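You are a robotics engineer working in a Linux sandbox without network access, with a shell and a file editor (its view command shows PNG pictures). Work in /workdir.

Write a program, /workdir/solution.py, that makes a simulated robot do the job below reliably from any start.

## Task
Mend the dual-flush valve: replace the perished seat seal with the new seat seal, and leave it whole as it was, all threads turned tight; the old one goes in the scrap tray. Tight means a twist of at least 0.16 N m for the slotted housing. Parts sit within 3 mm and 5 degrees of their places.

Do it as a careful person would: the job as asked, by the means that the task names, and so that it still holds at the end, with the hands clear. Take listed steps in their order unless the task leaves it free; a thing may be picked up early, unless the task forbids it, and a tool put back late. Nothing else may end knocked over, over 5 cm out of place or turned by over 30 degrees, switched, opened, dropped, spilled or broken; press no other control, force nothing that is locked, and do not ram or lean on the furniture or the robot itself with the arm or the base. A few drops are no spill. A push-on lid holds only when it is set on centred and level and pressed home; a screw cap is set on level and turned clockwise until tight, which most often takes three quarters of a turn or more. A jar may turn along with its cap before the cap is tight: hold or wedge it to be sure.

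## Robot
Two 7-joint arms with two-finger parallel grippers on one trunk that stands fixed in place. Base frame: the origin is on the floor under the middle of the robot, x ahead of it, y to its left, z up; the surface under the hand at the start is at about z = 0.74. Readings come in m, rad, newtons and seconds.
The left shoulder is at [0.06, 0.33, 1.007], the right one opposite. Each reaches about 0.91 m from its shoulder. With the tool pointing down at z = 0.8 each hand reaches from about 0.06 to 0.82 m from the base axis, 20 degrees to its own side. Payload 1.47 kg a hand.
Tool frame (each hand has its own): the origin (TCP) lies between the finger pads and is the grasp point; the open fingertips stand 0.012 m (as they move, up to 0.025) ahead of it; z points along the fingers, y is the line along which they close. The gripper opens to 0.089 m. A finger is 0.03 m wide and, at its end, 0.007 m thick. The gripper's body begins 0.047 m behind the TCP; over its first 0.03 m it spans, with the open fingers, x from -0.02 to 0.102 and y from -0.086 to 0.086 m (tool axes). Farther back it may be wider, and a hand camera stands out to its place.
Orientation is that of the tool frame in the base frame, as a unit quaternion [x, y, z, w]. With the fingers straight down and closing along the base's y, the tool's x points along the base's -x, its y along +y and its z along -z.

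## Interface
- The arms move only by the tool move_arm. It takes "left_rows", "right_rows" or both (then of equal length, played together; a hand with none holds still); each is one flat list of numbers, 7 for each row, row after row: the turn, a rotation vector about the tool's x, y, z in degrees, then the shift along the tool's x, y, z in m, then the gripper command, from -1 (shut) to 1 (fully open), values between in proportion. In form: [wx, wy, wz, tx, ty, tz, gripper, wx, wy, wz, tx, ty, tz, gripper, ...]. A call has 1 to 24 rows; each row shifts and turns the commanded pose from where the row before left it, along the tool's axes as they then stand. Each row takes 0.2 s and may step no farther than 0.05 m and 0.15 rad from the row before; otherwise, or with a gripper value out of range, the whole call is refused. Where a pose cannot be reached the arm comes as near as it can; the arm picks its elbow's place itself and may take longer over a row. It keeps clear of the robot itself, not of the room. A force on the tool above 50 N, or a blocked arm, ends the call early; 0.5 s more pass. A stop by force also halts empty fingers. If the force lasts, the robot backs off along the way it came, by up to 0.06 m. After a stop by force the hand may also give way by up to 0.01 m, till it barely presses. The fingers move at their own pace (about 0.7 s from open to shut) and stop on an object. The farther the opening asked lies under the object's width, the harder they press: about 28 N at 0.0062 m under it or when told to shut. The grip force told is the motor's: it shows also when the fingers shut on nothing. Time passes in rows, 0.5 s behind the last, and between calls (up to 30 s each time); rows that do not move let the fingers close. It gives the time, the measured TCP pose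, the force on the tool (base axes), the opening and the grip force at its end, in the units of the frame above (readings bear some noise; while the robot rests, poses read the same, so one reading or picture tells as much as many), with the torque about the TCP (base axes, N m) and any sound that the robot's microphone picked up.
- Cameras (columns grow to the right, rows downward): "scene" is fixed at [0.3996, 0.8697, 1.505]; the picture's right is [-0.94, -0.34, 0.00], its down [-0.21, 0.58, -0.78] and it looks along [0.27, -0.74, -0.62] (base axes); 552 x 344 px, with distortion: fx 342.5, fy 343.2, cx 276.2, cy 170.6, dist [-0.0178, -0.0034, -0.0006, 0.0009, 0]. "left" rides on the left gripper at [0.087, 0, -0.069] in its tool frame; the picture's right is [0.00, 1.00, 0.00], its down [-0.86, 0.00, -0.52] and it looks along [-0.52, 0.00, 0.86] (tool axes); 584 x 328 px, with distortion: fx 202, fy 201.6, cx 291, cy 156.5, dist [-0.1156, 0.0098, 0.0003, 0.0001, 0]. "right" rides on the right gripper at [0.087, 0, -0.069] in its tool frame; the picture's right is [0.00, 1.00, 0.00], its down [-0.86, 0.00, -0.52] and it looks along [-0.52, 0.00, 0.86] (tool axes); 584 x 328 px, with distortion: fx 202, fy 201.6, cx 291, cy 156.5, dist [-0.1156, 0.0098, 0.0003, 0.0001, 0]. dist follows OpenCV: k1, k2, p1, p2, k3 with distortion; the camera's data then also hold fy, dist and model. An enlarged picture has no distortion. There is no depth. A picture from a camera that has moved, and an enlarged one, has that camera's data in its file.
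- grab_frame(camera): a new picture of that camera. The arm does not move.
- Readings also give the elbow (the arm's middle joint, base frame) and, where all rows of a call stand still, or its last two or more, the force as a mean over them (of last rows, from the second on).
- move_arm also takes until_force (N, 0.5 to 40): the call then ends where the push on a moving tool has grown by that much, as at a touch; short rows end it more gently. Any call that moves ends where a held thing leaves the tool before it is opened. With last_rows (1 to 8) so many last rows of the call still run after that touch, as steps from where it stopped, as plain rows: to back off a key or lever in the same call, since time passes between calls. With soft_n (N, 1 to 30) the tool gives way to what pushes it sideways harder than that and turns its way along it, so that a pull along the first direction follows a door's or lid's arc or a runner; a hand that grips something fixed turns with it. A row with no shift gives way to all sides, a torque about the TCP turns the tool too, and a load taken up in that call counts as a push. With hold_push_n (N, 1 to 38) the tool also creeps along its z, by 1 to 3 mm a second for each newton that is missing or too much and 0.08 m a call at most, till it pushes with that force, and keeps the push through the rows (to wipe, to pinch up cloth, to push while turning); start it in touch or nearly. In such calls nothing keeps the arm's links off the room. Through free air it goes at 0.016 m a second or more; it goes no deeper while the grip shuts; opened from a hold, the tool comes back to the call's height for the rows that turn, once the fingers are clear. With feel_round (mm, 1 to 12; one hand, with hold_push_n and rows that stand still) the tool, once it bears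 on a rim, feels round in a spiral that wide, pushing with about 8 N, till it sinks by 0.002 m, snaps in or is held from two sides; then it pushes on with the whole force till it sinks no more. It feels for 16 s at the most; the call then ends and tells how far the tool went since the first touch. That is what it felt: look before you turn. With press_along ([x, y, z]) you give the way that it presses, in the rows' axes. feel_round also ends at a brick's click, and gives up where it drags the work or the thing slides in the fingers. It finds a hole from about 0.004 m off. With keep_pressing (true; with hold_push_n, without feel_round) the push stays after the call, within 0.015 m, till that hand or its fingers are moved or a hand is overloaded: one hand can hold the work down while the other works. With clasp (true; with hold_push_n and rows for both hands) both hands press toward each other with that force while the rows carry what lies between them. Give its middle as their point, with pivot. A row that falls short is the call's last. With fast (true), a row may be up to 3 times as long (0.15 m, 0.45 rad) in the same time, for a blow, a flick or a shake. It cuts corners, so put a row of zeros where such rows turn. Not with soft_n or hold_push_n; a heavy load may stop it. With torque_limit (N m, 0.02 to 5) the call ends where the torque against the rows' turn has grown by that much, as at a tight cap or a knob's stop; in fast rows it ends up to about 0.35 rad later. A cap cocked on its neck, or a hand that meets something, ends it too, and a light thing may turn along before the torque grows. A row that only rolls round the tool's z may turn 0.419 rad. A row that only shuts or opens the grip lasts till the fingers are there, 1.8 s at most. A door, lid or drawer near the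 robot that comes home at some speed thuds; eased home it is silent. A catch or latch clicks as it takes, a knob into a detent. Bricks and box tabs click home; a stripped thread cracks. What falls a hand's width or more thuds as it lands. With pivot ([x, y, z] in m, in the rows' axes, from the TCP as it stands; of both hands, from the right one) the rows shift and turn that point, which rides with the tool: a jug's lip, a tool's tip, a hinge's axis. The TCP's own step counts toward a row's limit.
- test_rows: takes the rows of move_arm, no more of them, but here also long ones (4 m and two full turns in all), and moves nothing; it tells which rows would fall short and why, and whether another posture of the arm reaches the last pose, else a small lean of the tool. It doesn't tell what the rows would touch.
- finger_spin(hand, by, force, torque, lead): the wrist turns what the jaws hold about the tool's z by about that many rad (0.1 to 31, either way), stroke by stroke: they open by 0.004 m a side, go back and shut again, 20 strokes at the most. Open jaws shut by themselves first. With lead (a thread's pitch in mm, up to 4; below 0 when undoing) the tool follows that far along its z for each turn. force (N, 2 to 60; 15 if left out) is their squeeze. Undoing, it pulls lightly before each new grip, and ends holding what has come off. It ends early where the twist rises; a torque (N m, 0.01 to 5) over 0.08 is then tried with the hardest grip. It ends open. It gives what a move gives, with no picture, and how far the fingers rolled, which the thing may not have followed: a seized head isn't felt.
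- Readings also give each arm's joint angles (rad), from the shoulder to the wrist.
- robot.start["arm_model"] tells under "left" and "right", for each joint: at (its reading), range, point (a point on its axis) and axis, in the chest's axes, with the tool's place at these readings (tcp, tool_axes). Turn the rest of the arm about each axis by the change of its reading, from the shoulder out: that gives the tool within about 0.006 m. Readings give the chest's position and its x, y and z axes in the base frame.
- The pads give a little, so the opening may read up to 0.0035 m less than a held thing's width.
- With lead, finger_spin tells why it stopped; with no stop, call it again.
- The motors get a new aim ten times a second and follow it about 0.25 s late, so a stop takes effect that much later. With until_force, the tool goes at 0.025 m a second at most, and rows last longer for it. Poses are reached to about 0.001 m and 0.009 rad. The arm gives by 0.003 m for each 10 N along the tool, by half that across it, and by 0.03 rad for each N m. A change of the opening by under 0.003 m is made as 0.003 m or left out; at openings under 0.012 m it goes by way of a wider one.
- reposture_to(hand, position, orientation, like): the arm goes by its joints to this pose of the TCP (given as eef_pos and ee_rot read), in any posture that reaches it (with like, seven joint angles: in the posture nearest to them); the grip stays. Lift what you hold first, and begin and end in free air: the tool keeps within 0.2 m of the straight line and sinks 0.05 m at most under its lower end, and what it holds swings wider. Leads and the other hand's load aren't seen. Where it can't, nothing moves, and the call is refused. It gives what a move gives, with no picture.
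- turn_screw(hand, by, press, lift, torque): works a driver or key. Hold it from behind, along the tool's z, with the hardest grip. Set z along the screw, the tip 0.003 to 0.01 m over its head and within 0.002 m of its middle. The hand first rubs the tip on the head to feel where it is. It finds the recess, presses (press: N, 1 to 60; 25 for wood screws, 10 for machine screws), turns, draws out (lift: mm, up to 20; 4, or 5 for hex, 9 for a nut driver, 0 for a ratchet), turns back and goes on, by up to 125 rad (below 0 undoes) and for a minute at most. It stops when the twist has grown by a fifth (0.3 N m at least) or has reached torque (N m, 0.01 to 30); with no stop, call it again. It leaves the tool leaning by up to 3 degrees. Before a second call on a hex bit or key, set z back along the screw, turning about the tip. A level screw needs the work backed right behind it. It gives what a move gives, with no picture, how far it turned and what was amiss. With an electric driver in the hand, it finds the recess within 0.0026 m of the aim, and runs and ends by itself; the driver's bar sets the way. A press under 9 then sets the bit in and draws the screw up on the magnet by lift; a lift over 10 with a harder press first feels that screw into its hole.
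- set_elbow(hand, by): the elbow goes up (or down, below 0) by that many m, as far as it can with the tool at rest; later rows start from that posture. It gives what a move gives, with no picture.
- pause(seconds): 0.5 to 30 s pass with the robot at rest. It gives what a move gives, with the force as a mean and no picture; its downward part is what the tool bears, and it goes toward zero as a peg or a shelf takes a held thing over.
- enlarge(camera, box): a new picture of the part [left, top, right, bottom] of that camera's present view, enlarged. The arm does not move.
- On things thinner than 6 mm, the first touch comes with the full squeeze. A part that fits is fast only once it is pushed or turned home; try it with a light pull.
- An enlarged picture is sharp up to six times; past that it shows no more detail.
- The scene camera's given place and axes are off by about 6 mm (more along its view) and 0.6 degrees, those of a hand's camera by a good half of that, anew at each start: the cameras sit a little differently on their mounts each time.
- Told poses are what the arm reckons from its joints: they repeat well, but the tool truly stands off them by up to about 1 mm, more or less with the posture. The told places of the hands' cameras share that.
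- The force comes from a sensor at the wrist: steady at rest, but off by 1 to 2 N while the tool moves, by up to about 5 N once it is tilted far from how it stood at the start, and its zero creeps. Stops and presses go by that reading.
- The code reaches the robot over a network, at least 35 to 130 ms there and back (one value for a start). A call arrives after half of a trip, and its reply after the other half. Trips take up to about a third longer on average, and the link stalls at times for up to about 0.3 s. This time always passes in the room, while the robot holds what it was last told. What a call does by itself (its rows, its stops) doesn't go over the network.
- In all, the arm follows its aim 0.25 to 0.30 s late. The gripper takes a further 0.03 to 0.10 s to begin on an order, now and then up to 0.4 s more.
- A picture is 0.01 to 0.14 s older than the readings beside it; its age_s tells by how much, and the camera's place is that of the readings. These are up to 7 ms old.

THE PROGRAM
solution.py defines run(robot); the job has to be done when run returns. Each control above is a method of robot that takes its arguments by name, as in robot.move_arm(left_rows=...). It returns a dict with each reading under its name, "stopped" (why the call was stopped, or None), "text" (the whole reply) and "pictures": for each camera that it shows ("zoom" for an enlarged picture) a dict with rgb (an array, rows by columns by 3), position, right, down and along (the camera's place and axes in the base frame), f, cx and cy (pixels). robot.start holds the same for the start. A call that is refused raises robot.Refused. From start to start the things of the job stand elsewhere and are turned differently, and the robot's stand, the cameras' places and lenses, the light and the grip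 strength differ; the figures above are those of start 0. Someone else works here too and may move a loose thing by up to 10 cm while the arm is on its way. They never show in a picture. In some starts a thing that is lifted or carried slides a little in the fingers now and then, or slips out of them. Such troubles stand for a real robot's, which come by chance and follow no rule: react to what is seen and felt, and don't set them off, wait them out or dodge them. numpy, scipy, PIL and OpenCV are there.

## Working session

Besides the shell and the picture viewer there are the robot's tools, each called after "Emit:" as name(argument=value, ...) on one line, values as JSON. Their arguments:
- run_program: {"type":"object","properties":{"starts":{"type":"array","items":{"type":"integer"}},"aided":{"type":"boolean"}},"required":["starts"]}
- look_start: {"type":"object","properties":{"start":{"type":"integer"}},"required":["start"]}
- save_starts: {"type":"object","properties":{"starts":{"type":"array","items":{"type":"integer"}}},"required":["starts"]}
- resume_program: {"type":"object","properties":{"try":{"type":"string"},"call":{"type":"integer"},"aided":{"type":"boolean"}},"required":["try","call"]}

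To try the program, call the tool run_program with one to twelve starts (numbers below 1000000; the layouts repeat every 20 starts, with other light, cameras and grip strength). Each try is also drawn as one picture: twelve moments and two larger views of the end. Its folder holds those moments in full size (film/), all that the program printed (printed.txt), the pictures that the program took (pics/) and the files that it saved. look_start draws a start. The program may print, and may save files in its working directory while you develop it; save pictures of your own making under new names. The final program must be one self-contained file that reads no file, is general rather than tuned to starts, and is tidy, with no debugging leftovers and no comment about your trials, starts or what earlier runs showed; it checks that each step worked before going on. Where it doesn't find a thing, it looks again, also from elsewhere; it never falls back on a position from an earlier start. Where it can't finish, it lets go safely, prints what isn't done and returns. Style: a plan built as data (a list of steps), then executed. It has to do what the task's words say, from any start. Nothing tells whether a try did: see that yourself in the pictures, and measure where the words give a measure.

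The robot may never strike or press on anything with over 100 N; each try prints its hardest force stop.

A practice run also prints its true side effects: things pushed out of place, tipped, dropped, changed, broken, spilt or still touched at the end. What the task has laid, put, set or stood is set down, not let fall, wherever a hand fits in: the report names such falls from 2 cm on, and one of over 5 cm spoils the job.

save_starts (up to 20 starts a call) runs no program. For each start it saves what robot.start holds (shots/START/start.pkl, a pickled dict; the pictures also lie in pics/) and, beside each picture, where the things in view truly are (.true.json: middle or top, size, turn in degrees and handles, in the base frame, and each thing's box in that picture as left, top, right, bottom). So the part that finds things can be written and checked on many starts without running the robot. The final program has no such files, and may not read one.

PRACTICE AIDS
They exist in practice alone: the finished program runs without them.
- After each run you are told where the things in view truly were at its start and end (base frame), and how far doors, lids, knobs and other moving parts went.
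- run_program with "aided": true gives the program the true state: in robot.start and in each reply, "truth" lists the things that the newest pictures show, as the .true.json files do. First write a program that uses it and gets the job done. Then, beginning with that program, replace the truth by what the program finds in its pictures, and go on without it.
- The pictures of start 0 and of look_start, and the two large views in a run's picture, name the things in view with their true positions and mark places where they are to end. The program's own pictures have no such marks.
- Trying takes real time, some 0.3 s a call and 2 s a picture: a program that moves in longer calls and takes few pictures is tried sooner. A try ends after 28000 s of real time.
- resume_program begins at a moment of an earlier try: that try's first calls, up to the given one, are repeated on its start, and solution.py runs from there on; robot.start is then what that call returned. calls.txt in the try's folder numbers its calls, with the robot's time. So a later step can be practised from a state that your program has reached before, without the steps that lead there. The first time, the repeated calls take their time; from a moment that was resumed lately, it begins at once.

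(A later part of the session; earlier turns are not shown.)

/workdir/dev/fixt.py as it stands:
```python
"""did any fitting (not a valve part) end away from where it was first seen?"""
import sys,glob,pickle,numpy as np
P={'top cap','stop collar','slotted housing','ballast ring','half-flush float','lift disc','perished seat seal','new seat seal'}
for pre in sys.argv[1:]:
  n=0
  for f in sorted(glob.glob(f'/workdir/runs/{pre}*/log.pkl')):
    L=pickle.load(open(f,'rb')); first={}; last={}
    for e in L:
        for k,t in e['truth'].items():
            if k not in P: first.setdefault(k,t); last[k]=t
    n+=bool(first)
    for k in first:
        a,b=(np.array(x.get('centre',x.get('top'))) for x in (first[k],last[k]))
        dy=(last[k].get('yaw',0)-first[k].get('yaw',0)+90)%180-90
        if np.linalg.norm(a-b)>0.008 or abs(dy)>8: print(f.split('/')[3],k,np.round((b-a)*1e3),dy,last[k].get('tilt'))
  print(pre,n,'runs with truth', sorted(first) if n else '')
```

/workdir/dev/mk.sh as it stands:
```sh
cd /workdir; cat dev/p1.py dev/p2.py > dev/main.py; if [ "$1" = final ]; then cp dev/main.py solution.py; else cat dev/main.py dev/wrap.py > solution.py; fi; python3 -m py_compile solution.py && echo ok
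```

```bash
cd /workdir; sed -n 881,1280p dev/p2.py
```

```text
        for _ in range(6):
            if self.held:
                usual = False
            elif part in self.on_tube:
                self.use_best_for(self.tube, goal)
                self.pull_off(part)
                usual = True
            else:
                self.find_lying(part, goal)
                self.use_best_for(self.lying[part].base, goal)
                if self.picks and self.coax(part):
                    self.find_lying(part, goal)
                    self.use_best_for(self.lying[part].base, goal)
                usual = self.pick_up(part)
            if usual and self.arm.strain(goal) < REACH:
                return
            self.set_down()
        raise Mishap(f"the {part.name} won't stand upright")

    def lower(self, places, costs, lean):
        """Bring the held part down over the best of these places until it rests; True if it got all the way."""
        arm, part, level = self.arm, self.held, tool_axes(0, lean)
        footing = part.shape.footing(Fix(level @ self.hold.base, level @ self.hold.axes))
        footing[2] = min(footing[2], lowest_corner(level, arm.gap))
        swings = np.tile(SWINGS, len(places))
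        places, costs = np.repeat(places, len(SWINGS), 0), np.repeat(costs, len(SWINGS))
        all_axes = arm.facing(places, lean, swings)
        positions = places - all_axes @ (footing @ level)
        # A part laid on its side is best taken again if its top doesn't point away from the arm.
        costs = costs + 0.05 * np.maximum(np.sum((all_axes @ self.hold.axis) * arm.towards(places), -1) - 0.2, 0)
        room = self.room(part, positions, all_axes, places[0, 2])
        best = self.choose(part, positions, all_axes, costs, room)
        self.crowded.append(places[best])       # until it has proved free
        self.descend(positions[best] + 0.018 * UP)
        for _ in range(3):
            arm.feel((positions[best, 2] - 0.008 - arm.position[2]) * UP, 2.5, SLOW)
            if arm.position[2] < positions[best, 2] + 0.005:
                self.crowded.pop()
                return True
        return False

    def leave(self, opening):
        """Let go of the resting part and draw back."""
        arm, part = self.arm, self.held
        self.lying[part], self.spent = self.held_fix(), []
        self.let_go(opening)
        arm.creep(arm.position + standoff(part, self.lying[part], arm.axes))

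    def set_down(self):
        """Put the held part on a free spot of the table, upright if the hand can turn it that far."""
        for _ in range(2):      # if it rests too soon at two places, it only hangs lower than it seemed to
            spots, costs = self.free_spots(self.held)
            if self.lower(spots, 0.1 * costs, landing(self.held, self.hold.axis)[0]):
                break
        self.leave(self.held.opening)

    def slip_on(self):
        """Lower the held part over the tube to its seat and leave it there."""
        arm, part = self.arm, self.held
        axes = arm.facing(self.tube, LEAN)
        over = self.tube + 0.014 * UP - axes @ self.hold.base
        self.travel(over, axes)
        arm.creep(over)
        view, tube = self.gauge(), Fix(self.tube, level_axes(axes))
        if view is None or self.held_fix().tilt > (14 if part.rubber else 4):
            raise Mishap(f"the {part.name} doesn't sit right in the fingers")
        if part is not HOUSING:
            grid = self.tube + lattice((0, 0, 1), (-0.01, 0.01, 0.001), (-0.003, 0.003, 0.001)) @ tube.axes.T
            seen = fit(view, TUBE, match(view, TUBE, None, grid, tube.axes, 0.001), [0.001, 0.004, 0.002], prior=tube)
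            tube = seen if seen.quality > 0.7 else tube
        if apart(tube.base, self.tube) > 0.004:
            raise Mishap("the valve has shifted")
        if part.shape.height > 0.03:    # a tall part has to be plumb
            arm.move((arm.position, spin(np.cross(self.held_fix().axis, UP)) @ arm.axes))
        unloaded = arm.read("contact_force")
        self.find_mouth(tube.base)
        self.slide_down(tube.base[2] + part.seat, unloaded)
        if part is CAP:
            self.snap_on()
        else:
            arm.feel((tube.base[2] + part.seat - 0.005 - self.held_fix().base[2]) * UP, 10 if part.rubber else 5, 0.002)
        self.on_tube[part] = part.seat
        self.let_go()
        arm.shift(0.003 * UP)
        arm.shift(-0.06 * arm.ahead, 0.015)

    def find_mouth(self, top):
        """Ease the held part's bore over the tube's top, trying nearer and farther, which the camera judges worst."""
        arm, part = self.arm, self.held
        over = top + (0.003 - (part.shape.height - 0.004 if part is HOUSING else 0.0)) * UP
        for ahead in (0.0, 0.002, -0.002, 0.004, -0.004):
            for _ in range(2):
                arm.creep(arm.position + over + ahead * arm.ahead - self.held_fix().base, pace=SLOW)
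            arm.feel(-0.008 * UP, 5, 0.001)
            if self.held_fix().base[2] < over[2] - 0.0055:
                return
        raise Mishap(f"the {part.name} doesn't go over the tube")

    def slide_down(self, seat, unloaded):
        """Lower the held part to this height, giving way to whatever pushes it sideways."""
        arm, part, stalls = self.arm, self.held, 0
        snug = seat + (0.009 if part is CAP or part.rubber else 0.003)
        while arm.feel((snug - self.held_fix().base[2]) * UP, 5, 0.003) and self.held_fix().base[2] > snug:
            push = (arm.read("contact_force") - unloaded) * [1, 1, 0]
            stalls += 1
            if stalls > (1 if part.rubber else 10):
                raise Mishap(f"the {part.name} catches on its way down")
            arm.shift(0.0007 * push / max(np.linalg.norm(push), 0.5) + 0.0005 * UP)
            if stalls % 3 == 0:
                self.gauge()

    def snap_on(self):
        """Press the held cap home: it must be heard to snap, or else withstand a light pull."""
        arm = self.arm
        for force in (18, 25):
            arm.feel(-0.04 * UP, force, 0.002)
            if "snap" in arm.reading.get("heard", "") or arm.feel(0.008 * UP, 3, 0.001):
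                return
        raise Mishap(f"the {CAP.name} doesn't snap on")

    # -------- the thread

    def straddle(self):
        """Put the open fingers round the housing from above; gives the height at which the palm meets the tube."""
        self.use(self.main)
        arm = self.arm
        axes = arm.facing(self.tube, 0)
        ahead, entry = level_axes(axes)[:, 0], self.tube - 0.037 * UP
        arm.opening, self.wound = 0.079, 0.0
        if apart(arm.position, entry - 0.07 * ahead) > 0.03 or arm.twisted:
            self.travel(entry - 0.07 * ahead, arm.facing(self.tube, 30))
        arm.move((entry - 0.07 * ahead + 0.013 * UP, arm.facing(self.tube, 20)), (entry - 0.05 * ahead, axes))
        arm.creep(entry, 8)
        arm.opening = 0.072
        for _ in range(3):
            touched = arm.feel((self.tube[2] - 0.053 - arm.position[2]) * UP, 2.5, 0.002)
            if abs(arm.position[2] - (self.tube[2] - 0.046)) < 0.0035 and touched:
                return arm.position[2]
        raise Mishap("the palm doesn't find the tube's top")

    def wind(self, goal, pace=20, lead=0.0, **limit):
        """Roll the wrist to this angle (degrees, clockwise from above); True if the limit ended it."""
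        before, turn = self.arm.axes, goal - self.wound
        try:
            return self.arm.roll(turn, pace, lead, **limit)
        finally:
            rolled = math.degrees(math.atan2(self.arm.axes[:, 0] @ before[:, 1], self.arm.axes[:, 0] @ before[:, 0]))
            self.wound += turn / 2 + (rolled - turn / 2 + 180) % 360 - 180

    def turn_housing(self, goal, pace=20, **limit):
        """Wind the gripped housing along its thread; True if the limit ended it."""
        before = self.wound
        try:
            return self.wind(goal, pace, THREAD_PITCH, **limit)
        finally:
            self.screwed += self.wound - before

    def grip_housing(self, angle, height):
        arm = self.arm
        arm.shift((height - arm.position[2]) * UP)
        self.wind(angle)
        arm.shift(at_height(self.tube, height) - arm.position)
        arm.set_opening(0.0)
        if abs(arm.gap - HOUSING.width) > 0.003:
            raise Mishap("the fingers missed the housing")

    def unstraddle(self):
        arm = self.arm
        arm.set_opening(0.079)
        arm.shift((self.tube[2] - 0.037 - arm.position[2]) * UP)
        self.wind(0.0)
        back = arm.position - 0.07 * arm.ahead
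        arm.move((back, arm.axes), (back - 0.01 * arm.ahead + 0.02 * UP, arm.facing(self.tube, LEAN)), pace=0.015)

    def stroke_ends(self):
        """The wrist angles between which it turns the housing: anticlockwise end first."""
        return (-STROKE, 0.0) if self.main.outward > 0 else (0.0, STROKE)

    def tightening_stroke(self, height):
        """Turn the housing clockwise as far as one grip goes; True if it came tight."""
        arm, (low, high) = self.arm, self.stroke_ends()
        unloaded = arm.read("ft_torque")[2]
        self.grip_housing(low, height)
        if self.turn_housing(high, 12, torque_limit=0.1):
            for _ in range(16):
                if abs(arm.read("ft_torque")[2] - unloaded) > TIGHT:
                    return True
                self.wind(self.wound + 2.5)
        arm.set_opening(0.072)
        return False

    # -------- the plan's actions

    def survey(self):
        for arm in self.arms:
            self.rest(arm)
        middle = np.array([0.6, 0.0, self.table])
        tube = self.first_seen(self.spot_valve, self.views_from(self.first_views, middle), "valve")
        self.main = min(self.arms, key=lambda arm: apart(arm.shoulder, tube))
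        self.use(self.main)
        bench = self.overlook(at_height(tube, self.table) - [0.17, 0, 0])
        views = self.first_views = [bench, *self.first_views]
        self.tray = self.first_seen(self.spot_tray, self.views_from(views, tube), "scrap tray")
        seal = best_of([self.spot_part(view, NEW_SEAL) for view in views], 0.65) or self.first_seen(
            lambda view: best_of([self.spot_part(view, NEW_SEAL)], 0.65), self.lookouts(tube), NEW_SEAL.name)
        self.lying[NEW_SEAL] = self.board = Fix(NEW_SEAL.shape.footing(seal))
        self.use(self.main)
        axes = self.arm.facing(tube, LEAN)
        frame = level_axes(axes)
        for back, up, doubt in ((0.09, 0.075, 0.024), (0.045, 0.015, 0.006)):
            position = pinch_place(CAP, Fix(tube + CAP.seat * UP), axes) + frame @ [-back, 0, up]
            if up > 0.05:
                self.travel(position, axes)
            self.arm.move((position, axes), pace=0.02)
            view = self.arm.look(tube - 0.02 * UP, 0.04 + doubt)
            grid = tube + CAP.seat * UP + lattice(*[(-doubt, doubt, doubt / 8)] * 3) @ frame.T
            cap = match(view, CAP.shape, CAP.colour, grid, frame, 0.0015 + doubt / 24)
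            found = best_fit(view, VALVE_HEAD, Fix(cap.base - CAP.seat * UP, frame), [0.02] * 3)
            if cap.quality < 0.6 or found.quality < 0.7:
                raise Mishap("the valve's head isn't where it seemed to be")
            tube = found.base
        self.tube, self.table = tube, tube[2] - TUBE_HEIGHT
        self.plate = self.spot_plate(bench)

    def follow_valve(self):
        """Look down on the tube's mouth, and take note if the stand has shifted."""
        self.use(self.main)
        self.arm.opening = FULL_GAP
        position = self.above(self.tube - 0.02 * self.arm.towards(self.tube))
        if CAP not in self.on_tube and self.arrive(position, self.arm.facing(self.tube, 15)):
            view, grid = self.arm.look(self.tube, 0.045), self.bench_grid(self.tube[2], self.tube, 0.03, 0.001)
            found = fit(view, TUBE_MOUTH, match(view, TUBE_MOUTH, None, grid, slack=0.001), [0.003, 0.003, 0])
            if found.quality > 0.7 and apart(found.base, self.tube) > 0.0025:
                self.plate.place.base += found.base - self.tube
                self.tube = found.base

    def park(self, part):
        """Take a part off the valve and stand it on the table."""
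        self.take(part, self.tube)
        self.set_down()
        found = self.measure(part, Fix(self.lying[part].base))
        if not (found and found.on_end):
            raise Mishap(f"the {part.name} doesn't stand where it was set down")
        self.lying[part] = found

    def unscrew(self):
        palm = self.straddle()
        low, high = self.stroke_ends()
        while self.screwed > 12:
            self.grip_housing(high, palm + 0.002)
            self.turn_housing(high - min(self.screwed, 25), 4)
            self.turn_housing(max(low, self.wound - self.screwed))
            self.arm.set_opening(0.072)
        self.screwed = 0.0
        self.unstraddle()

    def scrap(self, part):
        """Lay a part in the scrap tray."""
        if part in self.lying and self.lies_in_tray(part):
            return
        self.take(part, self.tray.base + [0.03, 0, 0])      # the hand stands steeper there, which costs reach
        self.find_tray()
        place = self.tray.base + TRAY_FLOOR * UP - 0.012 * self.arm.towards(self.tray.base)
        self.lower(place[None], np.zeros(1), 32)
        self.leave(part.width + 0.008)
        if not self.lies_in_tray(part):
            raise Mishap(f"the {part.name} isn't seen in the scrap tray")

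    def lies_in_tray(self, part):
        self.use_best_for(self.tray.base)
        self.arm.opening = FULL_GAP
        self.find_tray()
        floor = self.tray.base + TRAY_FLOOR * UP + lattice(*[(-0.054, 0.054, 0.003)] * 2, (0, 0, 1)) @ self.tray.axes.T
        found = guesses(self.arm.look(self.tray.base, 0.1), part, floor, part.ends + part.tilted([90], 30), 0.003)[0]
        if found.quality > 0.5:
            self.lying[part] = found
        return found.quality > 0.5

    def refit(self, part):
        """Put a part on the valve and see that it sits in its place."""
        self.take(part, self.tube)
        self.slip_on()
        if part is not HOUSING:
            self.check_seated(part)

    def check_seated(self, part):
        found = self.measure_on_tube(part)
        if not found:
            raise Mishap(f"the {part.name} isn't seen on the valve")
        level = found.base[2] - self.tube[2]
        rise, tilt = (0.0016, 4.2) if part.rubber else (0.0025, 5.0)
        if level > part.seat + rise or found.tilt > tilt:
            self.on_tube[part] = max(level, part.seat)
            raise Mishap(f"the {part.name} isn't down on its seat")

    def tighten(self):
        """Screw the housing on until the wrist feels it tight, and see that this took the whole thread."""
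        palm = self.straddle()
        tight = any(self.tightening_stroke(palm + 0.004) for _ in range(6))
        self.unstraddle()
        if not tight:
            raise Mishap("the housing doesn't come tight")
        if self.screwed < THREAD_TURN - 180:
            self.screwed += 90
            self.unscrew()
            raise Mishap("the housing binds before it is down")

    def stand_clear(self):
        """Take the hands clear, first lowering anything still held until it rests."""
        if self.held:
            self.arm.feel((self.table - self.arm.position[2]) * UP, 4)
            self.let_go()
        self.rise()
        self.rest(self.arm)

    # -------- after a mishap

    def give_up_hold(self):
        """Open the fingers, noting where their part is to be looked for: on the tube first, if it was near that."""
        part, base = self.held, self.held_fix().base
        if apart(base, self.tube) < 0.07 and base[2] > self.tube[2] + part.seat - 0.01:
            self.on_tube[part] = part.seat
        else:
            self.lying[part] = Fix(at_height(base, self.table))
        self.let_go()

    def regain(self):
        """End with the hand empty and up in the clear, having set down what it still held."""
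        arm = self.arm
        arm.wait(1.5)
        if self.held and not self.holding():
            self.give_up_hold()
        if self.tube is not None and not self.held and apart(arm.position, self.tube) < 0.02 and arm.axes[2, 2] < -0.99:
            self.unstraddle()
        elif arm.position[2] < self.safe_height() - 0.03 and arm.feel(0.02 * UP, 15) and self.held:
            if apart(self.held_fix().base, self.tube) < 0.01:
                self.give_up_hold()
        if not arm.reaches((self.above(arm.position) + 0.02 * UP, arm.axes)):
            arm.move((self.above(arm.position - 0.05 * arm.towards(arm.position)), arm.facing(arm.position, LEAN)))
        self.rise()
        if self.held:
            if abs(landing(self.held, self.hold.axis)[0] - LEAN) < 20 and self.held_fix().tilt < 20:
                self.gauge()
            self.set_down()
            self.rise()
        if self.tube is not None:
            self.follow_valve()


# ---------------------------------------------------------------- the plan

TRIES = 8
PLAN = [
    ("find the valve, the new seal and the scrap tray", Job.survey),
    ("take off the top cap", Job.park, CAP),
    ("take off the stop collar", Job.park, COLLAR),
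    ("unscrew the housing", Job.unscrew),
    ("take off the housing", Job.park, HOUSING),
    ("take off the ballast ring", Job.park, RING),
    ("take off the float", Job.park, FLOAT),
    ("take off the lift disc", Job.park, DISC),
    ("lay the perished seal in the scrap tray", Job.scrap, OLD_SEAL),
    ("see that the valve stands where it stood", Job.follow_valve),
    ("fit the new seal", Job.refit, NEW_SEAL),
    ("fit the lift disc", Job.refit, DISC),
    ("fit the float", Job.refit, FLOAT),
    ("fit the ballast ring", Job.refit, RING),
    ("fit the housing", Job.refit, HOUSING),
    ("screw the housing tight", Job.tighten),
    ("fit the stop collar", Job.refit, COLLAR),
    ("press on the top cap", Job.refit, CAP),
    ("take the hands clear", Job.stand_clear),
]


def attempt(job, title, action, *parts):
    """Carry out a step, trying again after a mishap; True if it was done."""
    for _ in range(TRIES):
        try:
            action(job, *parts)
            return True
        except (Mishap, job.robot.Refused) as mishap:
            print(f"Trouble while trying to {title}: {mishap}")
        for _ in range(TRIES):
            try:
                job.regain()
                break
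            except (Mishap, job.robot.Refused) as mishap:
                print(f"Trouble while getting clear: {mishap}")
    return False


def run(robot):
    job = Job(robot)
    for number, step in enumerate(PLAN):
        if not attempt(job, *step):
            attempt(job, *PLAN[-1])
            print("Not done: " + "; ".join(title for title, *_ in PLAN[number:-1]))
            return
    print("The valve is mended.")
```

```bash
cd /workdir; timeout 200 python3 dev/fixt.py 063; awk '/# fit the housing/,/# screw/' runs/063_start1058/dev.txt | head -60; cat runs/063_start1058/printed.txt | tail -20; grep -n "out of reach" runs/063_start1058/calls.txt | head
```

```text
063 6 runs with truth ['dual-flush valve leaflet', 'laundry tub', 'new seal board', 'repair stand', 'scrap', 'scrap tray', 'work t-shirt']
# fit the housing t=543.4 call=358
  spot slotted h t=547.6 q=0.94 tilt=0.0 err=[-0.1, -1.2, 0.6] T=0 yaw=-117.0
  exam slotted h t=547.6 q=0.71 tilt=0.0 err=[-0.3, -1.1, -1.4] T=0 yaw=-117.0
  choose left pick at [-0.32 -0.26] d 0.62 lean 42 swing 16 room 178.2 of 207.5 cost 0.0 spent 1
   ! t=556.5 ['left hand out of reach, approached as far as the arm can: row 9 (row 9: joint 1 at its end (1 is at the shoulder); short by 0.004 m and 0.0 rad)']
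Trouble while trying to fit the housing: a pose was out of reach
  mouth g=0.89 q=0.84 shift [-0.6, 0.2, 0.0] err [-0.2, 0.2, 0.6]
  spot slotted h t=567.8 q=0.94 tilt=0.0 err=[-0.2, -1.8, 0.6] T=0 yaw=-117.0
  exam slotted h t=567.8 q=0.69 tilt=0.0 err=[-0.5, 1.0, -0.9] T=0 yaw=-117.0
  COAX False t 567.8
  choose left pick at [-0.32 -0.26] d 0.62 lean 42 swing 36 room 182.7 of 205.8 cost 0.0 spent 2
  near slotted h t=578.9 q=0.75 tilt=0.0 err=[1.3, -1.0, -1.0] T=0 yaw=-117.0
  hand slotted h t=587.8 q=0.73 tilt=0.4 err=[-0.4, -0.2, 0.7] T=0 yaw=-117.0
     slide [-2.1, -0.2, 1.4] gap 0.0576 gf 28.0
  lowway 4 bottom [0.05, 0.05, 0.267, 0.267]
  hand slotted h t=593.8 q=0.74 tilt=0.9 err=[0.3, -0.7, 0.4] T=0 yaw=-99.0
     slide [-2.5, 0.3, 1.5] gap 0.0576 gf 28.0
  entry stops 0 left True
  down 2.6 [-0.2  0.3  0.3] stops 0
# screw the housing tight t=618.9 call=404
Trouble while trying to take off the ballast ring: stopped in row 5 (left hand): the held thing left the tool; the commanded pose is now the measured one
Trouble while trying to fit the ballast ring: stopped in row 5 (left hand): the held thing left the tool; the commanded pose is now the measured one
Trouble while trying to fit the housing: a pose was out of reach
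The valve is mended.
```

```bash
cd /workdir; cat dev/cl.py; cat dev/wrap.py | head -150
```

```text
import pickle,sys,numpy as np
C=pickle.load(open(f'runs/{sys.argv[1]}/calls.pkl','rb')); t0,t1=map(float,sys.argv[2:4]); side=sys.argv[4]
for n,st,k,r in C:
    if 't' in r and t0<r['t']<t1 and f'{side}_eef_pos' in r:
        print(round(r['t'],1),n,k if n!='enlarge' else '',np.round(r[f'{side}_eef_pos'],4),r[f'{side}_finger_gap'],r[f'{side}_gripper_force'],r[f'{side}_contact_force'],(r.get('stopped') or '')[:70],r.get('heard',''))


# ---- development wrapper
import pickle, traceback, time as _time
_LOG=[]; _CALLS=[]; _T={}; _S=dict(t=0,job=None,step='')
def _mm(v): return np.round(np.asarray(v)*1e3,1).tolist()
class _Spy:
    def __init__(s,r): s.r=r; s.start=r.start; s.Refused=r.Refused; s.note(r.start)
    def note(s,rep):
        _S['seen']={t['name'] for t in rep.get('truth',[])}
        for t in rep.get('truth',[]): _T[t['name']]=t
    def __getattr__(s,n):
        f=getattr(s.r,n)
        def g(**k):
            rep=f(**k)
            if rep.get('pictures'): s.note(rep)
            if 't' in rep: _S['t']=rep['t']
            ex=[l for l in rep['text'].split('\n') if not l.startswith(('t:','left_','right_','chest','left joints','right joints','stopped in')) and 'stops so far' not in l] if n in('move_arm','reposture_to') else []
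            if n=='reposture_to' or (n=='test_rows' and 'every row is in reach' not in rep['text']): ex=[n,rep['text'][:150] if n=='test_rows' else '']
            if rep.get('stopped') and 'as was asked' not in rep['stopped']: ex.append(rep['stopped'][:200])
            if ex: print(f"   ! t={_S['t']}",ex)
            _CALLS.append((n,_S['step'],{a:b for a,b in k.items() if 'rows' not in a},{a:b for a,b in rep.items() if a not in('pictures','truth')}))
            for c,p in (rep.get('pictures') or {}).items():
                j=_S['job']; a=j.arm
                if len(_LOG)>450: continue
                _LOG.append(dict(step=_S['step'],t=_S['t'],pic=p,truth={t['name']:t for t in rep.get('truth',[])},pose=(a.position,a.axes),mount=a.mount,balance=a.balance,gap=a.gap,call=len(_CALLS),tag=traceback.extract_stack()[-3].name))
            return rep
        return g
def _true(part):
    t=_T.get(part.name)
    if t is None or 'centre' not in t: return None,None
    return np.array(t['centre'])-part.shape.height/2*UP,t
def _rep(tag,job,part,fix):
    B,t=_true(part); F=level_axes(job.arm.axes)
    if fix is None: print(f"  {tag} {part.name[:9]} t={_S['t']} NONE true={t and (t['centre'],t['tilt'])} seen={part.name in _S['seen']}"); return
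    if _LOG: _LOG[-1].setdefault('fix',[]).append((part.name,fix.base,fix.axes,fix.quality))
    print(f"  {tag} {part.name[:9]} t={_S['t']} q={fix.quality:.2f} tilt={fix.tilt:.1f}"+(f" err={_mm(F.T@(part.shape.middle(fix)-t['centre']))} T={t['tilt']} yaw={t['yaw']}"+('' if fix.on_end else f" ax={math.degrees(math.atan2(fix.axis[1],fix.axis[0])):.0f}") if B is not None else f" at={_mm(fix.base)}"))
def _hook(name,after):
    f=getattr(Job,name)
    def g(job,*a,**k):
        r=f(job,*a,**k); after(job,r,*a); return r
    setattr(Job,name,g)
_hook('measure',lambda j,r,p,*a:_rep('near',j,p,r))
_hook('measure_on_tube',lambda j,r,p,*a:(_rep('seat',j,p,r),r and print('     level',_mm(r.base[2]-j.tube[2]-p.seat))))
_hook('examine',lambda j,r,p,*a:_rep('exam',j,p,r))
_hook('spot_part',lambda j,r,v,p,*a,**k:_rep('spot',j,p,r))
def _g(j,r):
    a=j.arm; F=level_axes(a.axes); h=j.held_fix(); h.quality=j.hold.quality; _rep('hand',j,j.held,r and h)
    print('     slide',_mm(F.T@(a.position-pinch_place(j.held,h,a.axes))*-1),'gap',a.gap,'gf',a.read('gripper_force'))
_hook('gauge',_g)
_hook('spot_tray',lambda j,r,*a:print('  tray',r is not None and 'scrap' in _T and (_mm((r.base-_T['scrap']['top'])[:2]),round((math.degrees(math.atan2(r.axes[1,0],r.axes[0,0]))-_T['scrap']['yaw']+45)%90-45))))
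_hook('spot_plate',lambda j,r,*a:print('  plate',round(math.degrees(math.atan2(r.place.axes[1,0],r.place.axes[0,0])))))
_hook('lies_in_tray',lambda j,r,p:_rep('intray',j,p,j.lying[p] if r else None))
def _ch(j,r,part,P,A,costs,rooms):
    a=j.arm; ax=A[r]; out=a.towards(P[r]); side=ax[:,1]
    room=rooms[r]
    print('  choose',a.side,'lay' if j.held else 'pick','at',np.round(P[r][:2]-j.tube[:2],2),'d',round(float(apart(P[r],a.shoulder)),2),'lean',round(math.degrees(math.atan2(-ax[2,0],-ax[2,2]))),'swing',round(a.outward*math.degrees(math.atan2(-side@out,np.cross(out,side)[2]))),'room',_mm(room),'of',_mm(rooms.max()),'cost',round(float(costs[r]),3),'spent',len(j.spent))
_hook('choose',_ch)
_hook('low_way',lambda j,r,*a:print('  lowway',len(r),'bottom',[round(float(p[2]+(ax@j.hold.base)[2]-j.table),3) for p,ax in r]))
_hook('coax',lambda j,r,p:print('  COAX',r,'t',_S['t']))
_hook('close_on',lambda j,r,*a:(not j.held_fix().tilt<16) and print('  closed gap',j.arm.gap,j.arm.read('joint angles').round(2).tolist()))
_hook('slide_down',lambda j,r,seat,*a:print('  down',_mm(j.held_fix().base[2]-seat),j.arm.read('contact_force'),'stops',sum(1 for c in _CALLS[-25:] if c[1]==_S['step'] and c[3].get('stopped'))))
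_hook('straddle',lambda j,r:print('  palm',_mm(r-j.tube[2]),j.arm.read('joint angles').round(2).tolist()))
_hook('find_mouth',lambda j,r,*a:print('  entry stops',sum(1 for c in _CALLS[-15:] if c[1]==_S['step'] and c[2].get('until_force')==5 and c[3].get('stopped')),j.arm.side,j.arm is j.main))
_fit=fit
def fit(view,shape,guess,*a,**k):
    r=_fit(view,shape,guess,*a,**k)
    if (shape is TUBE or shape is TUBE_MOUTH) and 'repair stand' in _T:
        j=_S['job']; F=level_axes(j.arm.axes); print('  mouth' if shape is TUBE_MOUTH else '  tubeseen',f'g={guess.quality:.2f} q={r.quality:.2f}','shift',_mm(F.T@(r.base-j.tube)),'err',_mm(F.T@(r.base-[*_T['repair stand']['centre'][:2],0.979])))
    return r
_un=Job.unstraddle
def _u(j): print('  unstraddle wound',round(j.wound,1),'T',j.arm.read('ft_torque'),'grips',sum(1 for c in _CALLS if c[1]==_S['step'] and 'torque_limit' in c[2])); _un(j)
Job.unstraddle=_u
_rg=Job.regain
def _r(j):
    part=j.held; a=j.arm
    if part:
        at=j.held_fix().base; j.robot.grab_frame(camera='scene'); j.robot.pause(seconds=2); j.robot.grab_frame(camera='scene'); t=_T.get(part.name)
        print('  LOSS',part.name,'t',_S['t'],'hand at',np.round(at-at_height(j.tube,j.table),3),'now',t and (np.round(np.array(t['centre'])-at_height(j.tube,j.table),3),t['tilt']),part.name in _S['seen'])
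    _rg(j)
Job.regain=_r
_STATES=[]; _PARTS={p.name:p for p in (CAP,COLLAR,HOUSING,RING,FLOAT,DISC,OLD_SEAL,NEW_SEAL)}
def _enc(v,job):
    if isinstance(v,Part): return ('@part',v.name)
    if isinstance(v,Arm): return ('@arm',v.side)
    if isinstance(v,Block): return ('@block',_enc(v.place,job),v.radius,v.top,v.half,v.hollow)
    if isinstance(v,Fix): return ('@fix',v.base,v.axes,v.quality)
    if isinstance(v,View): return ('@view',v.picture,v.eye,v.axes,v.balance)
    if isinstance(v,dict): return ('@dict',[(_enc(a,job),_enc(b,job)) for a,b in v.items()])
    if isinstance(v,(set,list)): return ('@'+type(v).__name__,[_enc(a,job) for a in v])
    return v
def _dec(v,arms):
    if not(isinstance(v,tuple) and v and isinstance(v[0],str) and v[0][0]=='@'): return v
    k=v[0][1:]
    if k=='part': return _PARTS[v[1]]
    if k=='arm': return arms[v[1]]
    if k=='block': return Block(_dec(v[1],arms),*v[2:])
    if k=='fix': return Fix(*v[1:])
    if k=='view': return View(*v[1:])
    if k=='dict': return {_dec(a,arms):_dec(b,arms) for a,b in v[1]}
    return dict(set=set,list=list)[k](_dec(a,arms) for a in v[1])
def _save(job,title):
    _STATES.append(dict(title=title,call=len(_CALLS),job={k:_enc(v,job) for k,v in job.__dict__.items() if k!='robot'},arms={a.side:{k:v for k,v in a.__dict__.items() if k not in('robot','reading')} for a in job.arms}))
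if '_RESUME' in globals():
    import base64,zlib
    _R=pickle.loads(zlib.decompress(base64.b64decode(_RESUME))); PLAN=PLAN[[s[0] for s in PLAN].index(_R['title']):]
    def _init(job,robot):
        arms={}
        for s,d in _R['arms'].items(): a=arms[s]=Arm.__new__(Arm); a.__dict__.update(d,robot=robot,reading=_R['reading'])
        job.__dict__.update(globals().get('_EXTRA',{})); job.__dict__.update({k:_dec(v,arms) for k,v in _R['job'].items()},robot=robot)
    Job.__init__=_init
_attempt=attempt
def attempt(job,title,action,*parts):
    _save(job,title); _STATES[-1]['reading']={k:v for k,v in job.arm.reading.items() if k not in('pictures','truth')}
    _S['job']=job; _S['step']=title; print(f"# {title} t={_S['t']} call={len(_CALLS)}")
    r=_attempt(job,title,action,*parts)
    if action.__name__=='survey' and r and 'top cap' in _T: print('  tube err',_mm(level_axes(job.arm.axes).T@(job.tube-[*_T['top cap']['centre'][:2],0.979])),job.arm.side)
    return r
_run=run
def run(robot):
    import io,contextlib
    spy=_Spy(robot); buf=io.StringIO()
    try:
        with contextlib.redirect_stdout(buf):
            try: _run(spy)
            except Exception: print(traceback.format_exc())
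    finally:
        open('dev.txt','w').write(buf.getvalue()); pickle.dump(_LOG,open('log.pkl','wb')); pickle.dump(_CALLS,open('calls.pkl','wb')); pickle.dump(_STATES,open('states.pkl','wb'))
        L=buf.getvalue().split('\n'); print('\n'.join([l[:170] for l in L if l.startswith(('Trouble','Not done','The valve')) or 'Error' in l][-8:]))
```

```bash
cd /workdir; sh dev/mk.sh final; cp solution.py dev/final_v2.py; awk 'length>120' solution.py | wc -l; python3 -m pyflakes solution.py 2>&1 | head; wc -l solution.py
```

```text
ok
0
python3.13: No module named pyflakes
1790 solution.py
```

Emit:
run_program(starts=[200,201,202,203,204,205,206,207,208,209,210,211])

```text
start 200: the program ran to its end; ended at 707 s after 471 calls; force stops 0; side effects: none; picture: runs/064_start200/film.png
truly, at the start (base frame, m): new seat seal middle [0.623, 0.455, 0.76], turned -83.0 degrees; stop collar middle [0.61, 0.16, 0.934], turned -90.0 degrees; slotted housing middle [0.61, 0.16, 0.865], turned -90.0 degrees; top cap middle [0.61, 0.16, 0.974], turned -90.0 degrees; perished seat seal middle [0.61, 0.16, 0.825], turned -90.0 degrees; scrap top [0.612, -0.101, 0.744], turned -57.0 degrees
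truly, at the end (base frame, m): new seat seal middle [0.61, 0.16, 0.825], turned -113.0 degrees; lift disc middle [0.611, 0.16, 0.837], turned -124.0 degrees; half-flush float middle [0.611, 0.16, 0.865], turned -91.0 degrees; ballast ring middle [0.611, 0.16, 0.891], turned -91.0 degrees; stop collar middle [0.61, 0.16, 0.934], turned -90.0 degrees; slotted housing middle [0.61, 0.16, 0.865], turned -67.0 degrees; top cap middle [0.61, 0.16, 0.974], turned -90.0 degrees; perished seat seal middle [0.607, -0.094, 0.748], turned -109.0 degrees; scrap top [0.613, -0.102, 0.744], turned -57.0 degrees
Trouble while trying to fit the lift disc: the fingers missed the lift disc
The valve is mended.

start 201: the program ran to its end; ended at 652 s after 430 calls; force stops 0; side effects: none; picture: runs/064_start201/film.png
truly, at the start (base frame, m): new seat seal middle [0.684, 0.12, 0.76], turned -103.0 degrees; stop collar middle [0.66, -0.19, 0.934], turned -90.0 degrees; slotted housing middle [0.66, -0.19, 0.865], turned -90.0 degrees; top cap middle [0.66, -0.19, 0.974], turned -90.0 degrees; scrap top [0.666, -0.514, 0.744], turned -127.0 degrees
truly, at the end (base frame, m): new seat seal middle [0.66, -0.19, 0.825], turned -132.0 degrees; stop collar middle [0.661, -0.189, 0.934], turned -90.0 degrees; slotted housing middle [0.66, -0.19, 0.865], turned -67.0 degrees; top cap middle [0.66, -0.19, 0.974], turned -90.0 degrees; perished seat seal middle [0.658, -0.51, 0.748], turned -119.0 degrees; scrap top [0.667, -0.514, 0.744], turned -127.0 degrees
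The valve is mended.

start 202: the program ran to its end; ended at 725 s after 506 calls; force stops 0; side effects: none; picture: runs/064_start202/film.png
truly, at the start (base frame, m): new seat seal middle [0.599, 0.245, 0.76], turned -64.0 degrees; stop collar middle [0.61, -0.04, 0.934], turned -90.0 degrees; slotted housing middle [0.61, -0.04, 0.865], turned -90.0 degrees; top cap middle [0.61, -0.04, 0.974], turned -90.0 degrees; perished seat seal middle [0.61, -0.04, 0.825], turned -90.0 degrees; scrap top [0.649, -0.351, 0.744], turned -115.0 degrees
truly, at the end (base frame, m): new seat seal middle [0.593, 0.258, 0.761], turned -16.0 degrees; lift disc middle [0.492, -0.499, 0.748], turned -139.0 degrees; ballast ring middle [0.43, 0.081, 0.746], turned -70.0 degrees; stop collar middle [0.511, -0.219, 0.749], turned -104.0 degrees; slotted housing middle [0.371, 0.3, 0.8], turned -38.0 degrees; top cap middle [0.431, -0.04, 0.751], turned -80.0 degrees; perished seat seal middle [0.643, -0.351, 0.748], turned -120.0 degrees; scrap top [0.649, -0.351, 0.744], turned -115.0 degrees
Trouble while trying to fit the new seal: stopped in row 1 (left hand): the held thing left the tool; the commanded pose is now the measured one
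Trouble while trying to fit the new seal: stopped in row 1 (left hand): the held thing left the tool; the commanded pose is now the measured one
Trouble while trying to fit the new seal: stopped in row 1 (left hand): the held thing left the tool; the commanded pose is now the measured one
Trouble while trying to fit the new seal: the fingers have caught more than the new seat seal
Trouble while trying to fit the new seal: the fingers have caught more than the new seat seal
Trouble while trying to fit the new seal: stopped in row 1 (left hand): the held thing left the tool; the commanded pose is now the measured one
Trouble while trying to fit the new seal: stopped in row 1 (left hand): the held thing left the tool; the commanded pose is now the measured one
Trouble while trying to fit the new seal: the fingers have caught more than the new seat seal
Not done: fit the new seal; fit the lift disc; fit the float; fit the ballast ring; fit the housing; screw the housing tight; fit the stop collar; press on the top cap

start 203: the program ran to its end; ended at 701 s after 444 calls; force stops 0; side effects: none; picture: runs/064_start203/film.png
truly, at the start (base frame, m): new seat seal middle [0.608, 0.276, 0.76], turned -63.0 degrees; stop collar middle [0.61, -0.04, 0.934], turned -90.0 degrees; slotted housing middle [0.61, -0.04, 0.865], turned -90.0 degrees; top cap middle [0.61, -0.04, 0.974], turned -90.0 degrees; perished seat seal middle [0.61, -0.04, 0.825], turned -90.0 degrees; scrap top [0.659, -0.313, 0.744], turned -70.0 degrees
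truly, at the end (base frame, m): new seat seal middle [0.61, -0.04, 0.825], turned -93.0 degrees; stop collar middle [0.61, -0.04, 0.934], turned -90.0 degrees; slotted housing middle [0.61, -0.04, 0.865], turned -69.0 degrees; top cap middle [0.61, -0.04, 0.974], turned -90.0 degrees; perished seat seal middle [0.65, -0.315, 0.748], turned -116.0 degrees; scrap top [0.659, -0.313, 0.744], turned -70.0 degrees
The valve is mended.

start 204: the program ran to its end; ended at 650 s after 429 calls; force stops 0; side effects: none; picture: runs/064_start204/film.png
truly, at the start (base frame, m): new seat seal middle [0.676, 0.093, 0.76], turned -84.0 degrees; stop collar middle [0.66, -0.19, 0.934], turned -90.0 degrees; slotted housing middle [0.66, -0.19, 0.865], turned -90.0 degrees; top cap middle [0.66, -0.19, 0.974], turned -90.0 degrees; perished seat seal middle [0.66, -0.19, 0.825], turned -90.0 degrees; scrap top [0.68, -0.416, 0.744], turned -89.0 degrees
truly, at the end (base frame, m): new seat seal middle [0.66, -0.19, 0.825], turned -104.0 degrees; stop collar middle [0.661, -0.19, 0.934], turned -90.0 degrees; slotted housing middle [0.66, -0.19, 0.865], turned -65.0 degrees; top cap middle [0.66, -0.19, 0.974], turned -89.0 degrees; perished seat seal middle [0.671, -0.417, 0.748], turned -109.0 degrees; scrap top [0.681, -0.417, 0.744], turned -89.0 degrees
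The valve is mended.

start 205: the program ran to its end; ended at 791 s after 527 calls; force stops 0; side effects: none; picture: runs/064_start205/film.png
truly, at the start (base frame, m): new seat seal middle [0.623, 0.428, 0.76], turned -80.0 degrees; stop collar middle [0.61, 0.16, 0.934], turned -90.0 degrees; slotted housing middle [0.61, 0.16, 0.865], turned -90.0 degrees; top cap middle [0.61, 0.16, 0.974], turned -90.0 degrees; scrap top [0.593, -0.108, 0.744], turned -75.0 degrees
truly, at the end (base frame, m): new seat seal middle [0.609, 0.16, 0.825], turned -105.0 degrees; lift disc middle [0.611, 0.159, 0.837], turned -88.0 degrees; half-flush float middle [0.611, 0.159, 0.865], turned -56.0 degrees; ballast ring middle [0.611, 0.16, 0.891], turned -90.0 degrees; stop collar middle [0.61, 0.16, 0.934], turned -88.0 degrees; slotted housing middle [0.61, 0.16, 0.865], turned -66.0 degrees; top cap middle [0.61, 0.16, 0.974], turned -90.0 degrees; perished seat seal middle [0.588, -0.102, 0.748], turned -120.0 degrees; scrap top [0.594, -0.108, 0.744], turned -75.0 degrees
Trouble while trying to fit the new seal: stopped in row 1 (left hand): the held thing left the tool; the commanded pose is now the measured one
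Trouble while trying to fit the new seal: stopped in row 1 (left hand): the held thing left the tool; the commanded pose is now the measured one
Trouble while trying to fit the float: the half-flush float isn't where it seemed to be
The valve is mended.

start 206: the program ran to its end; ended at 674 s after 438 calls; force stops 0; side effects: none; picture: runs/064_start206/film.png
truly, at the start (base frame, m): new seat seal middle [0.654, -0.029, 0.76], turned -91.0 degrees; stop collar middle [0.61, -0.34, 0.934], turned -90.0 degrees; slotted housing middle [0.61, -0.34, 0.865], turned -90.0 degrees; top cap middle [0.61, -0.34, 0.974], turned -90.0 degrees; perished seat seal middle [0.61, -0.34, 0.825], turned -90.0 degrees; scrap top [0.592, -0.584, 0.744], turned -75.0 degrees
truly, at the end (base frame, m): new seat seal middle [0.609, -0.339, 0.825], turned -118.0 degrees; stop collar middle [0.61, -0.339, 0.934], turned -91.0 degrees; slotted housing middle [0.61, -0.34, 0.865], turned -67.0 degrees; top cap middle [0.61, -0.34, 0.974], turned -91.0 degrees; perished seat seal middle [0.588, -0.58, 0.748], turned -107.0 degrees; scrap top [0.592, -0.584, 0.744], turned -75.0 degrees
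The valve is mended.

start 207: the program ran to its end; ended at 732 s after 467 calls; force stops 0; side effects: none; picture: runs/064_start207/film.png
truly, at the start (base frame, m): new seat seal middle [0.642, 0.372, 0.76], turned -82.0 degrees; stop collar middle [0.61, 0.06, 0.934], turned -90.0 degrees; slotted housing middle [0.61, 0.06, 0.865], turned -90.0 degrees; top cap middle [0.61, 0.06, 0.974], turned -90.0 degrees; scrap top [0.657, -0.233, 0.744], turned -59.0 degrees
truly, at the end (base frame, m): new seat seal middle [0.61, 0.06, 0.825], turned -112.0 degrees; lift disc middle [0.609, 0.06, 0.837], turned -89.0 degrees; stop collar middle [0.61, 0.059, 0.934], turned -90.0 degrees; slotted housing middle [0.61, 0.06, 0.865], turned -71.0 degrees; top cap middle [0.61, 0.06, 0.974], turned -90.0 degrees; perished seat seal middle [0.649, -0.236, 0.748], turned -116.0 degrees; scrap top [0.658, -0.233, 0.744], turned -59.0 degrees
Trouble while trying to fit the ballast ring: the ballast ring isn't where it seemed to be
The valve is mended.

start 208: the program ran to its end; ended at 662 s after 441 calls; force stops 0; side effects: none; picture: runs/064_start208/film.png
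truly, at the start (base frame, m): new seat seal middle [0.659, 0.198, 0.76], turned -94.0 degrees; stop collar middle [0.66, -0.09, 0.934], turned -90.0 degrees; slotted housing middle [0.66, -0.09, 0.865], turned -90.0 degrees; top cap middle [0.66, -0.09, 0.974], turned -90.0 degrees; scrap top [0.647, -0.344, 0.744], turned -64.0 degrees
truly, at the end (base frame, m): new seat seal middle [0.659, -0.089, 0.825], turned -118.0 degrees; stop collar middle [0.659, -0.089, 0.934], turned -95.0 degrees; slotted housing middle [0.66, -0.09, 0.865], turned -68.0 degrees; top cap middle [0.66, -0.09, 0.974], turned -91.0 degrees; perished seat seal middle [0.639, -0.347, 0.748], turned -107.0 degrees; scrap top [0.647, -0.344, 0.744], turned -64.0 degrees
The valve is mended.

start 209: the program ran to its end; ended at 675 s after 438 calls; force stops 0; side effects: none; picture: runs/064_start209/film.png
truly, at the start (base frame, m): new seat seal middle [0.634, 0.261, 0.76], turned -99.0 degrees; stop collar middle [0.61, -0.04, 0.934], turned -90.0 degrees; slotted housing middle [0.61, -0.04, 0.865], turned -90.0 degrees; top cap middle [0.61, -0.04, 0.974], turned -90.0 degrees; scrap top [0.617, -0.266, 0.744], turned -74.0 degrees
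truly, at the end (base frame, m): new seat seal middle [0.61, -0.039, 0.825], turned -124.0 degrees; stop collar middle [0.61, -0.039, 0.934], turned -90.0 degrees; slotted housing middle [0.61, -0.04, 0.865], turned -70.0 degrees; top cap middle [0.61, -0.04, 0.974], turned -90.0 degrees; perished seat seal middle [0.609, -0.269, 0.748], turned -111.0 degrees; scrap top [0.617, -0.266, 0.744], turned -74.0 degrees
The valve is mended.

start 210: the program ran to its end; ended at 683 s after 436 calls; force stops 0; side effects: none; picture: runs/064_start210/film.png
truly, at the start (base frame, m): new seat seal middle [0.651, 0.123, 0.76], turned -93.0 degrees; stop collar middle [0.66, -0.19, 0.934], turned -90.0 degrees; slotted housing middle [0.66, -0.19, 0.865], turned -90.0 degrees; top cap middle [0.66, -0.19, 0.974], turned -90.0 degrees; scrap top [0.672, -0.462, 0.744], turned -83.0 degrees
truly, at the end (base frame, m): new seat seal middle [0.66, -0.19, 0.825], turned -117.0 degrees; stop collar middle [0.66, -0.189, 0.934], turned -89.0 degrees; slotted housing middle [0.66, -0.19, 0.865], turned -68.0 degrees; top cap middle [0.66, -0.19, 0.974], turned -89.0 degrees; perished seat seal middle [0.665, -0.46, 0.748], turned -114.0 degrees; scrap top [0.673, -0.462, 0.744], turned -83.0 degrees
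The valve is mended.

start 211: the program ran to its end; ended at 701 s after 447 calls; force stops 0; side effects: none; picture: runs/064_start211/film.png
truly, at the start (base frame, m): new seat seal middle [0.625, 0.311, 0.76], turned -71.0 degrees; stop collar middle [0.61, 0.06, 0.934], turned -90.0 degrees; slotted housing middle [0.61, 0.06, 0.865], turned -90.0 degrees; top cap middle [0.61, 0.06, 0.974], turned -90.0 degrees; scrap top [0.628, -0.193, 0.744], turned -88.0 degrees
truly, at the end (base frame, m): new seat seal middle [0.609, 0.06, 0.825], turned -94.0 degrees; lift disc middle [0.611, 0.061, 0.837], turned -89.0 degrees; stop collar middle [0.609, 0.061, 0.934], turned -88.0 degrees; slotted housing middle [0.61, 0.06, 0.865], turned -92.0 degrees; top cap middle [0.61, 0.06, 0.974], turned -90.0 degrees; perished seat seal middle [0.623, -0.195, 0.748], turned -111.0 degrees; scrap top [0.628, -0.193, 0.744], turned -88.0 degrees
Trouble while trying to fit the housing: a pose was out of reach
The valve is mended.
```

View /workdir/runs/064_start202/film.png

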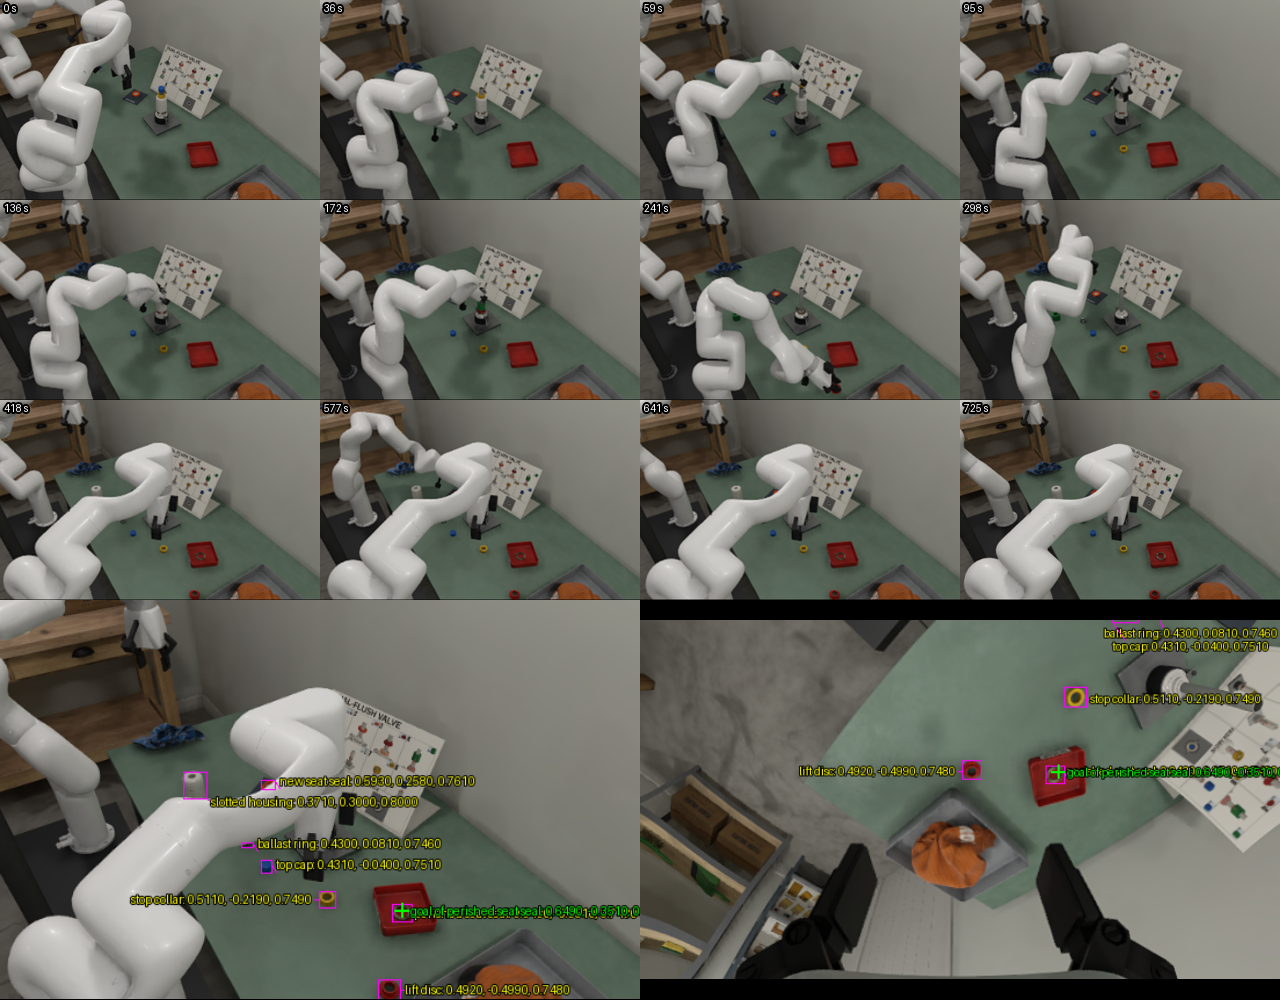

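```bash
cd /workdir; ls runs/064_start202 runs/064_start202/pics | head -150 | tr '\n' ' '; echo; sed -n 1,5p runs/064_start202/calls.txt; grep -n "left the tool" runs/064_start202/calls.txt | head; wc runs/064_start202/calls.txt
```

```text
runs/064_start202: calls.txt film film.png pics printed.txt solution.py  runs/064_start202/pics: 000_left.json 000_left.png 000_right.json 000_right.png 000_scene.json 000_scene.png 013_zoom.json 013_zoom.png 017_right.json 017_right.png 022_zoom.json 022_zoom.png 024_zoom.json 024_zoom.png 036_zoom.json 036_zoom.png 045_zoom.json 045_zoom.png 057_zoom.json 057_zoom.png 067_zoom.json 067_zoom.png 118_zoom.json 118_zoom.png 127_zoom.json 127_zoom.png 139_zoom.json 139_zoom.png 147_zoom.json 147_zoom.png 159_zoom.json 159_zoom.png 167_zoom.json 167_zoom.png 178_zoom.json 178_zoom.png 186_zoom.json 186_zoom.png 197_zoom.json 197_zoom.png 201_right.json 201_right.png 214_right.json 214_right.png 215_zoom.json 215_zoom.png 218_zoom.json 218_zoom.png 221_zoom.json 221_zoom.png 222_zoom.json 222_zoom.png 228_zoom.json 228_zoom.png 233_zoom.json 233_zoom.png 240_zoom.json 240_zoom.png 256_zoom.json 256_zoom.png 263_zoom.json 263_zoom.png 264_zoom.json 264_zoom.png 270_zoom.json 270_zoom.png 289_zoom.json 289_zoom.png 296_zoom.json 296_zoom.png 297_zoom.json 297_zoom.png 302_zoom.json 302_zoom.png 321_zoom.json 321_zoom.png 329_zoom.json 329_zoom.png 330_zoom.json 330_zoom.png 335_zoom.json 335_zoom.png 354_zoom.json 354_zoom.png 361_zoom.json 361_zoom.png 362_zoom.json 362_zoom.png 368_zoom.json 368_zoom.png 387_zoom.json 387_zoom.png 394_zoom.json 394_zoom.png 395_zoom.json 395_zoom.png 400_zoom.json 400_zoom.png 419_zoom.json 419_zoom.png 422_right.json 422_right.png 426_zoom.json 426_zoom.png 427_zoom.json 427_zoom.png 436_zoom.json 436_zoom.png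 455_zoom.json 455_zoom.png 462_zoom.json 462_zoom.png 463_zoom.json 463_zoom.png 468_zoom.json 468_zoom.png 487_zoom.json 487_zoom.png 490_right.json 490_right.png 493_zoom.json 493_zoom.png 503_zoom.json 503_zoom.png 521_zoom.json 521_zoom.png 529_zoom.json 529_zoom.png 530_zoom.json 530_zoom.png 535_zoom.json 535_zoom.png 554_zoom.json 554_zoom.png 
1 0.1 s test_rows
2 0.2 s test_rows
3 2.3 s move_arm
4 2.4 s test_rows
5 2.5 s test_rows
  506  2024 10461 runs/064_start202/calls.txt
```

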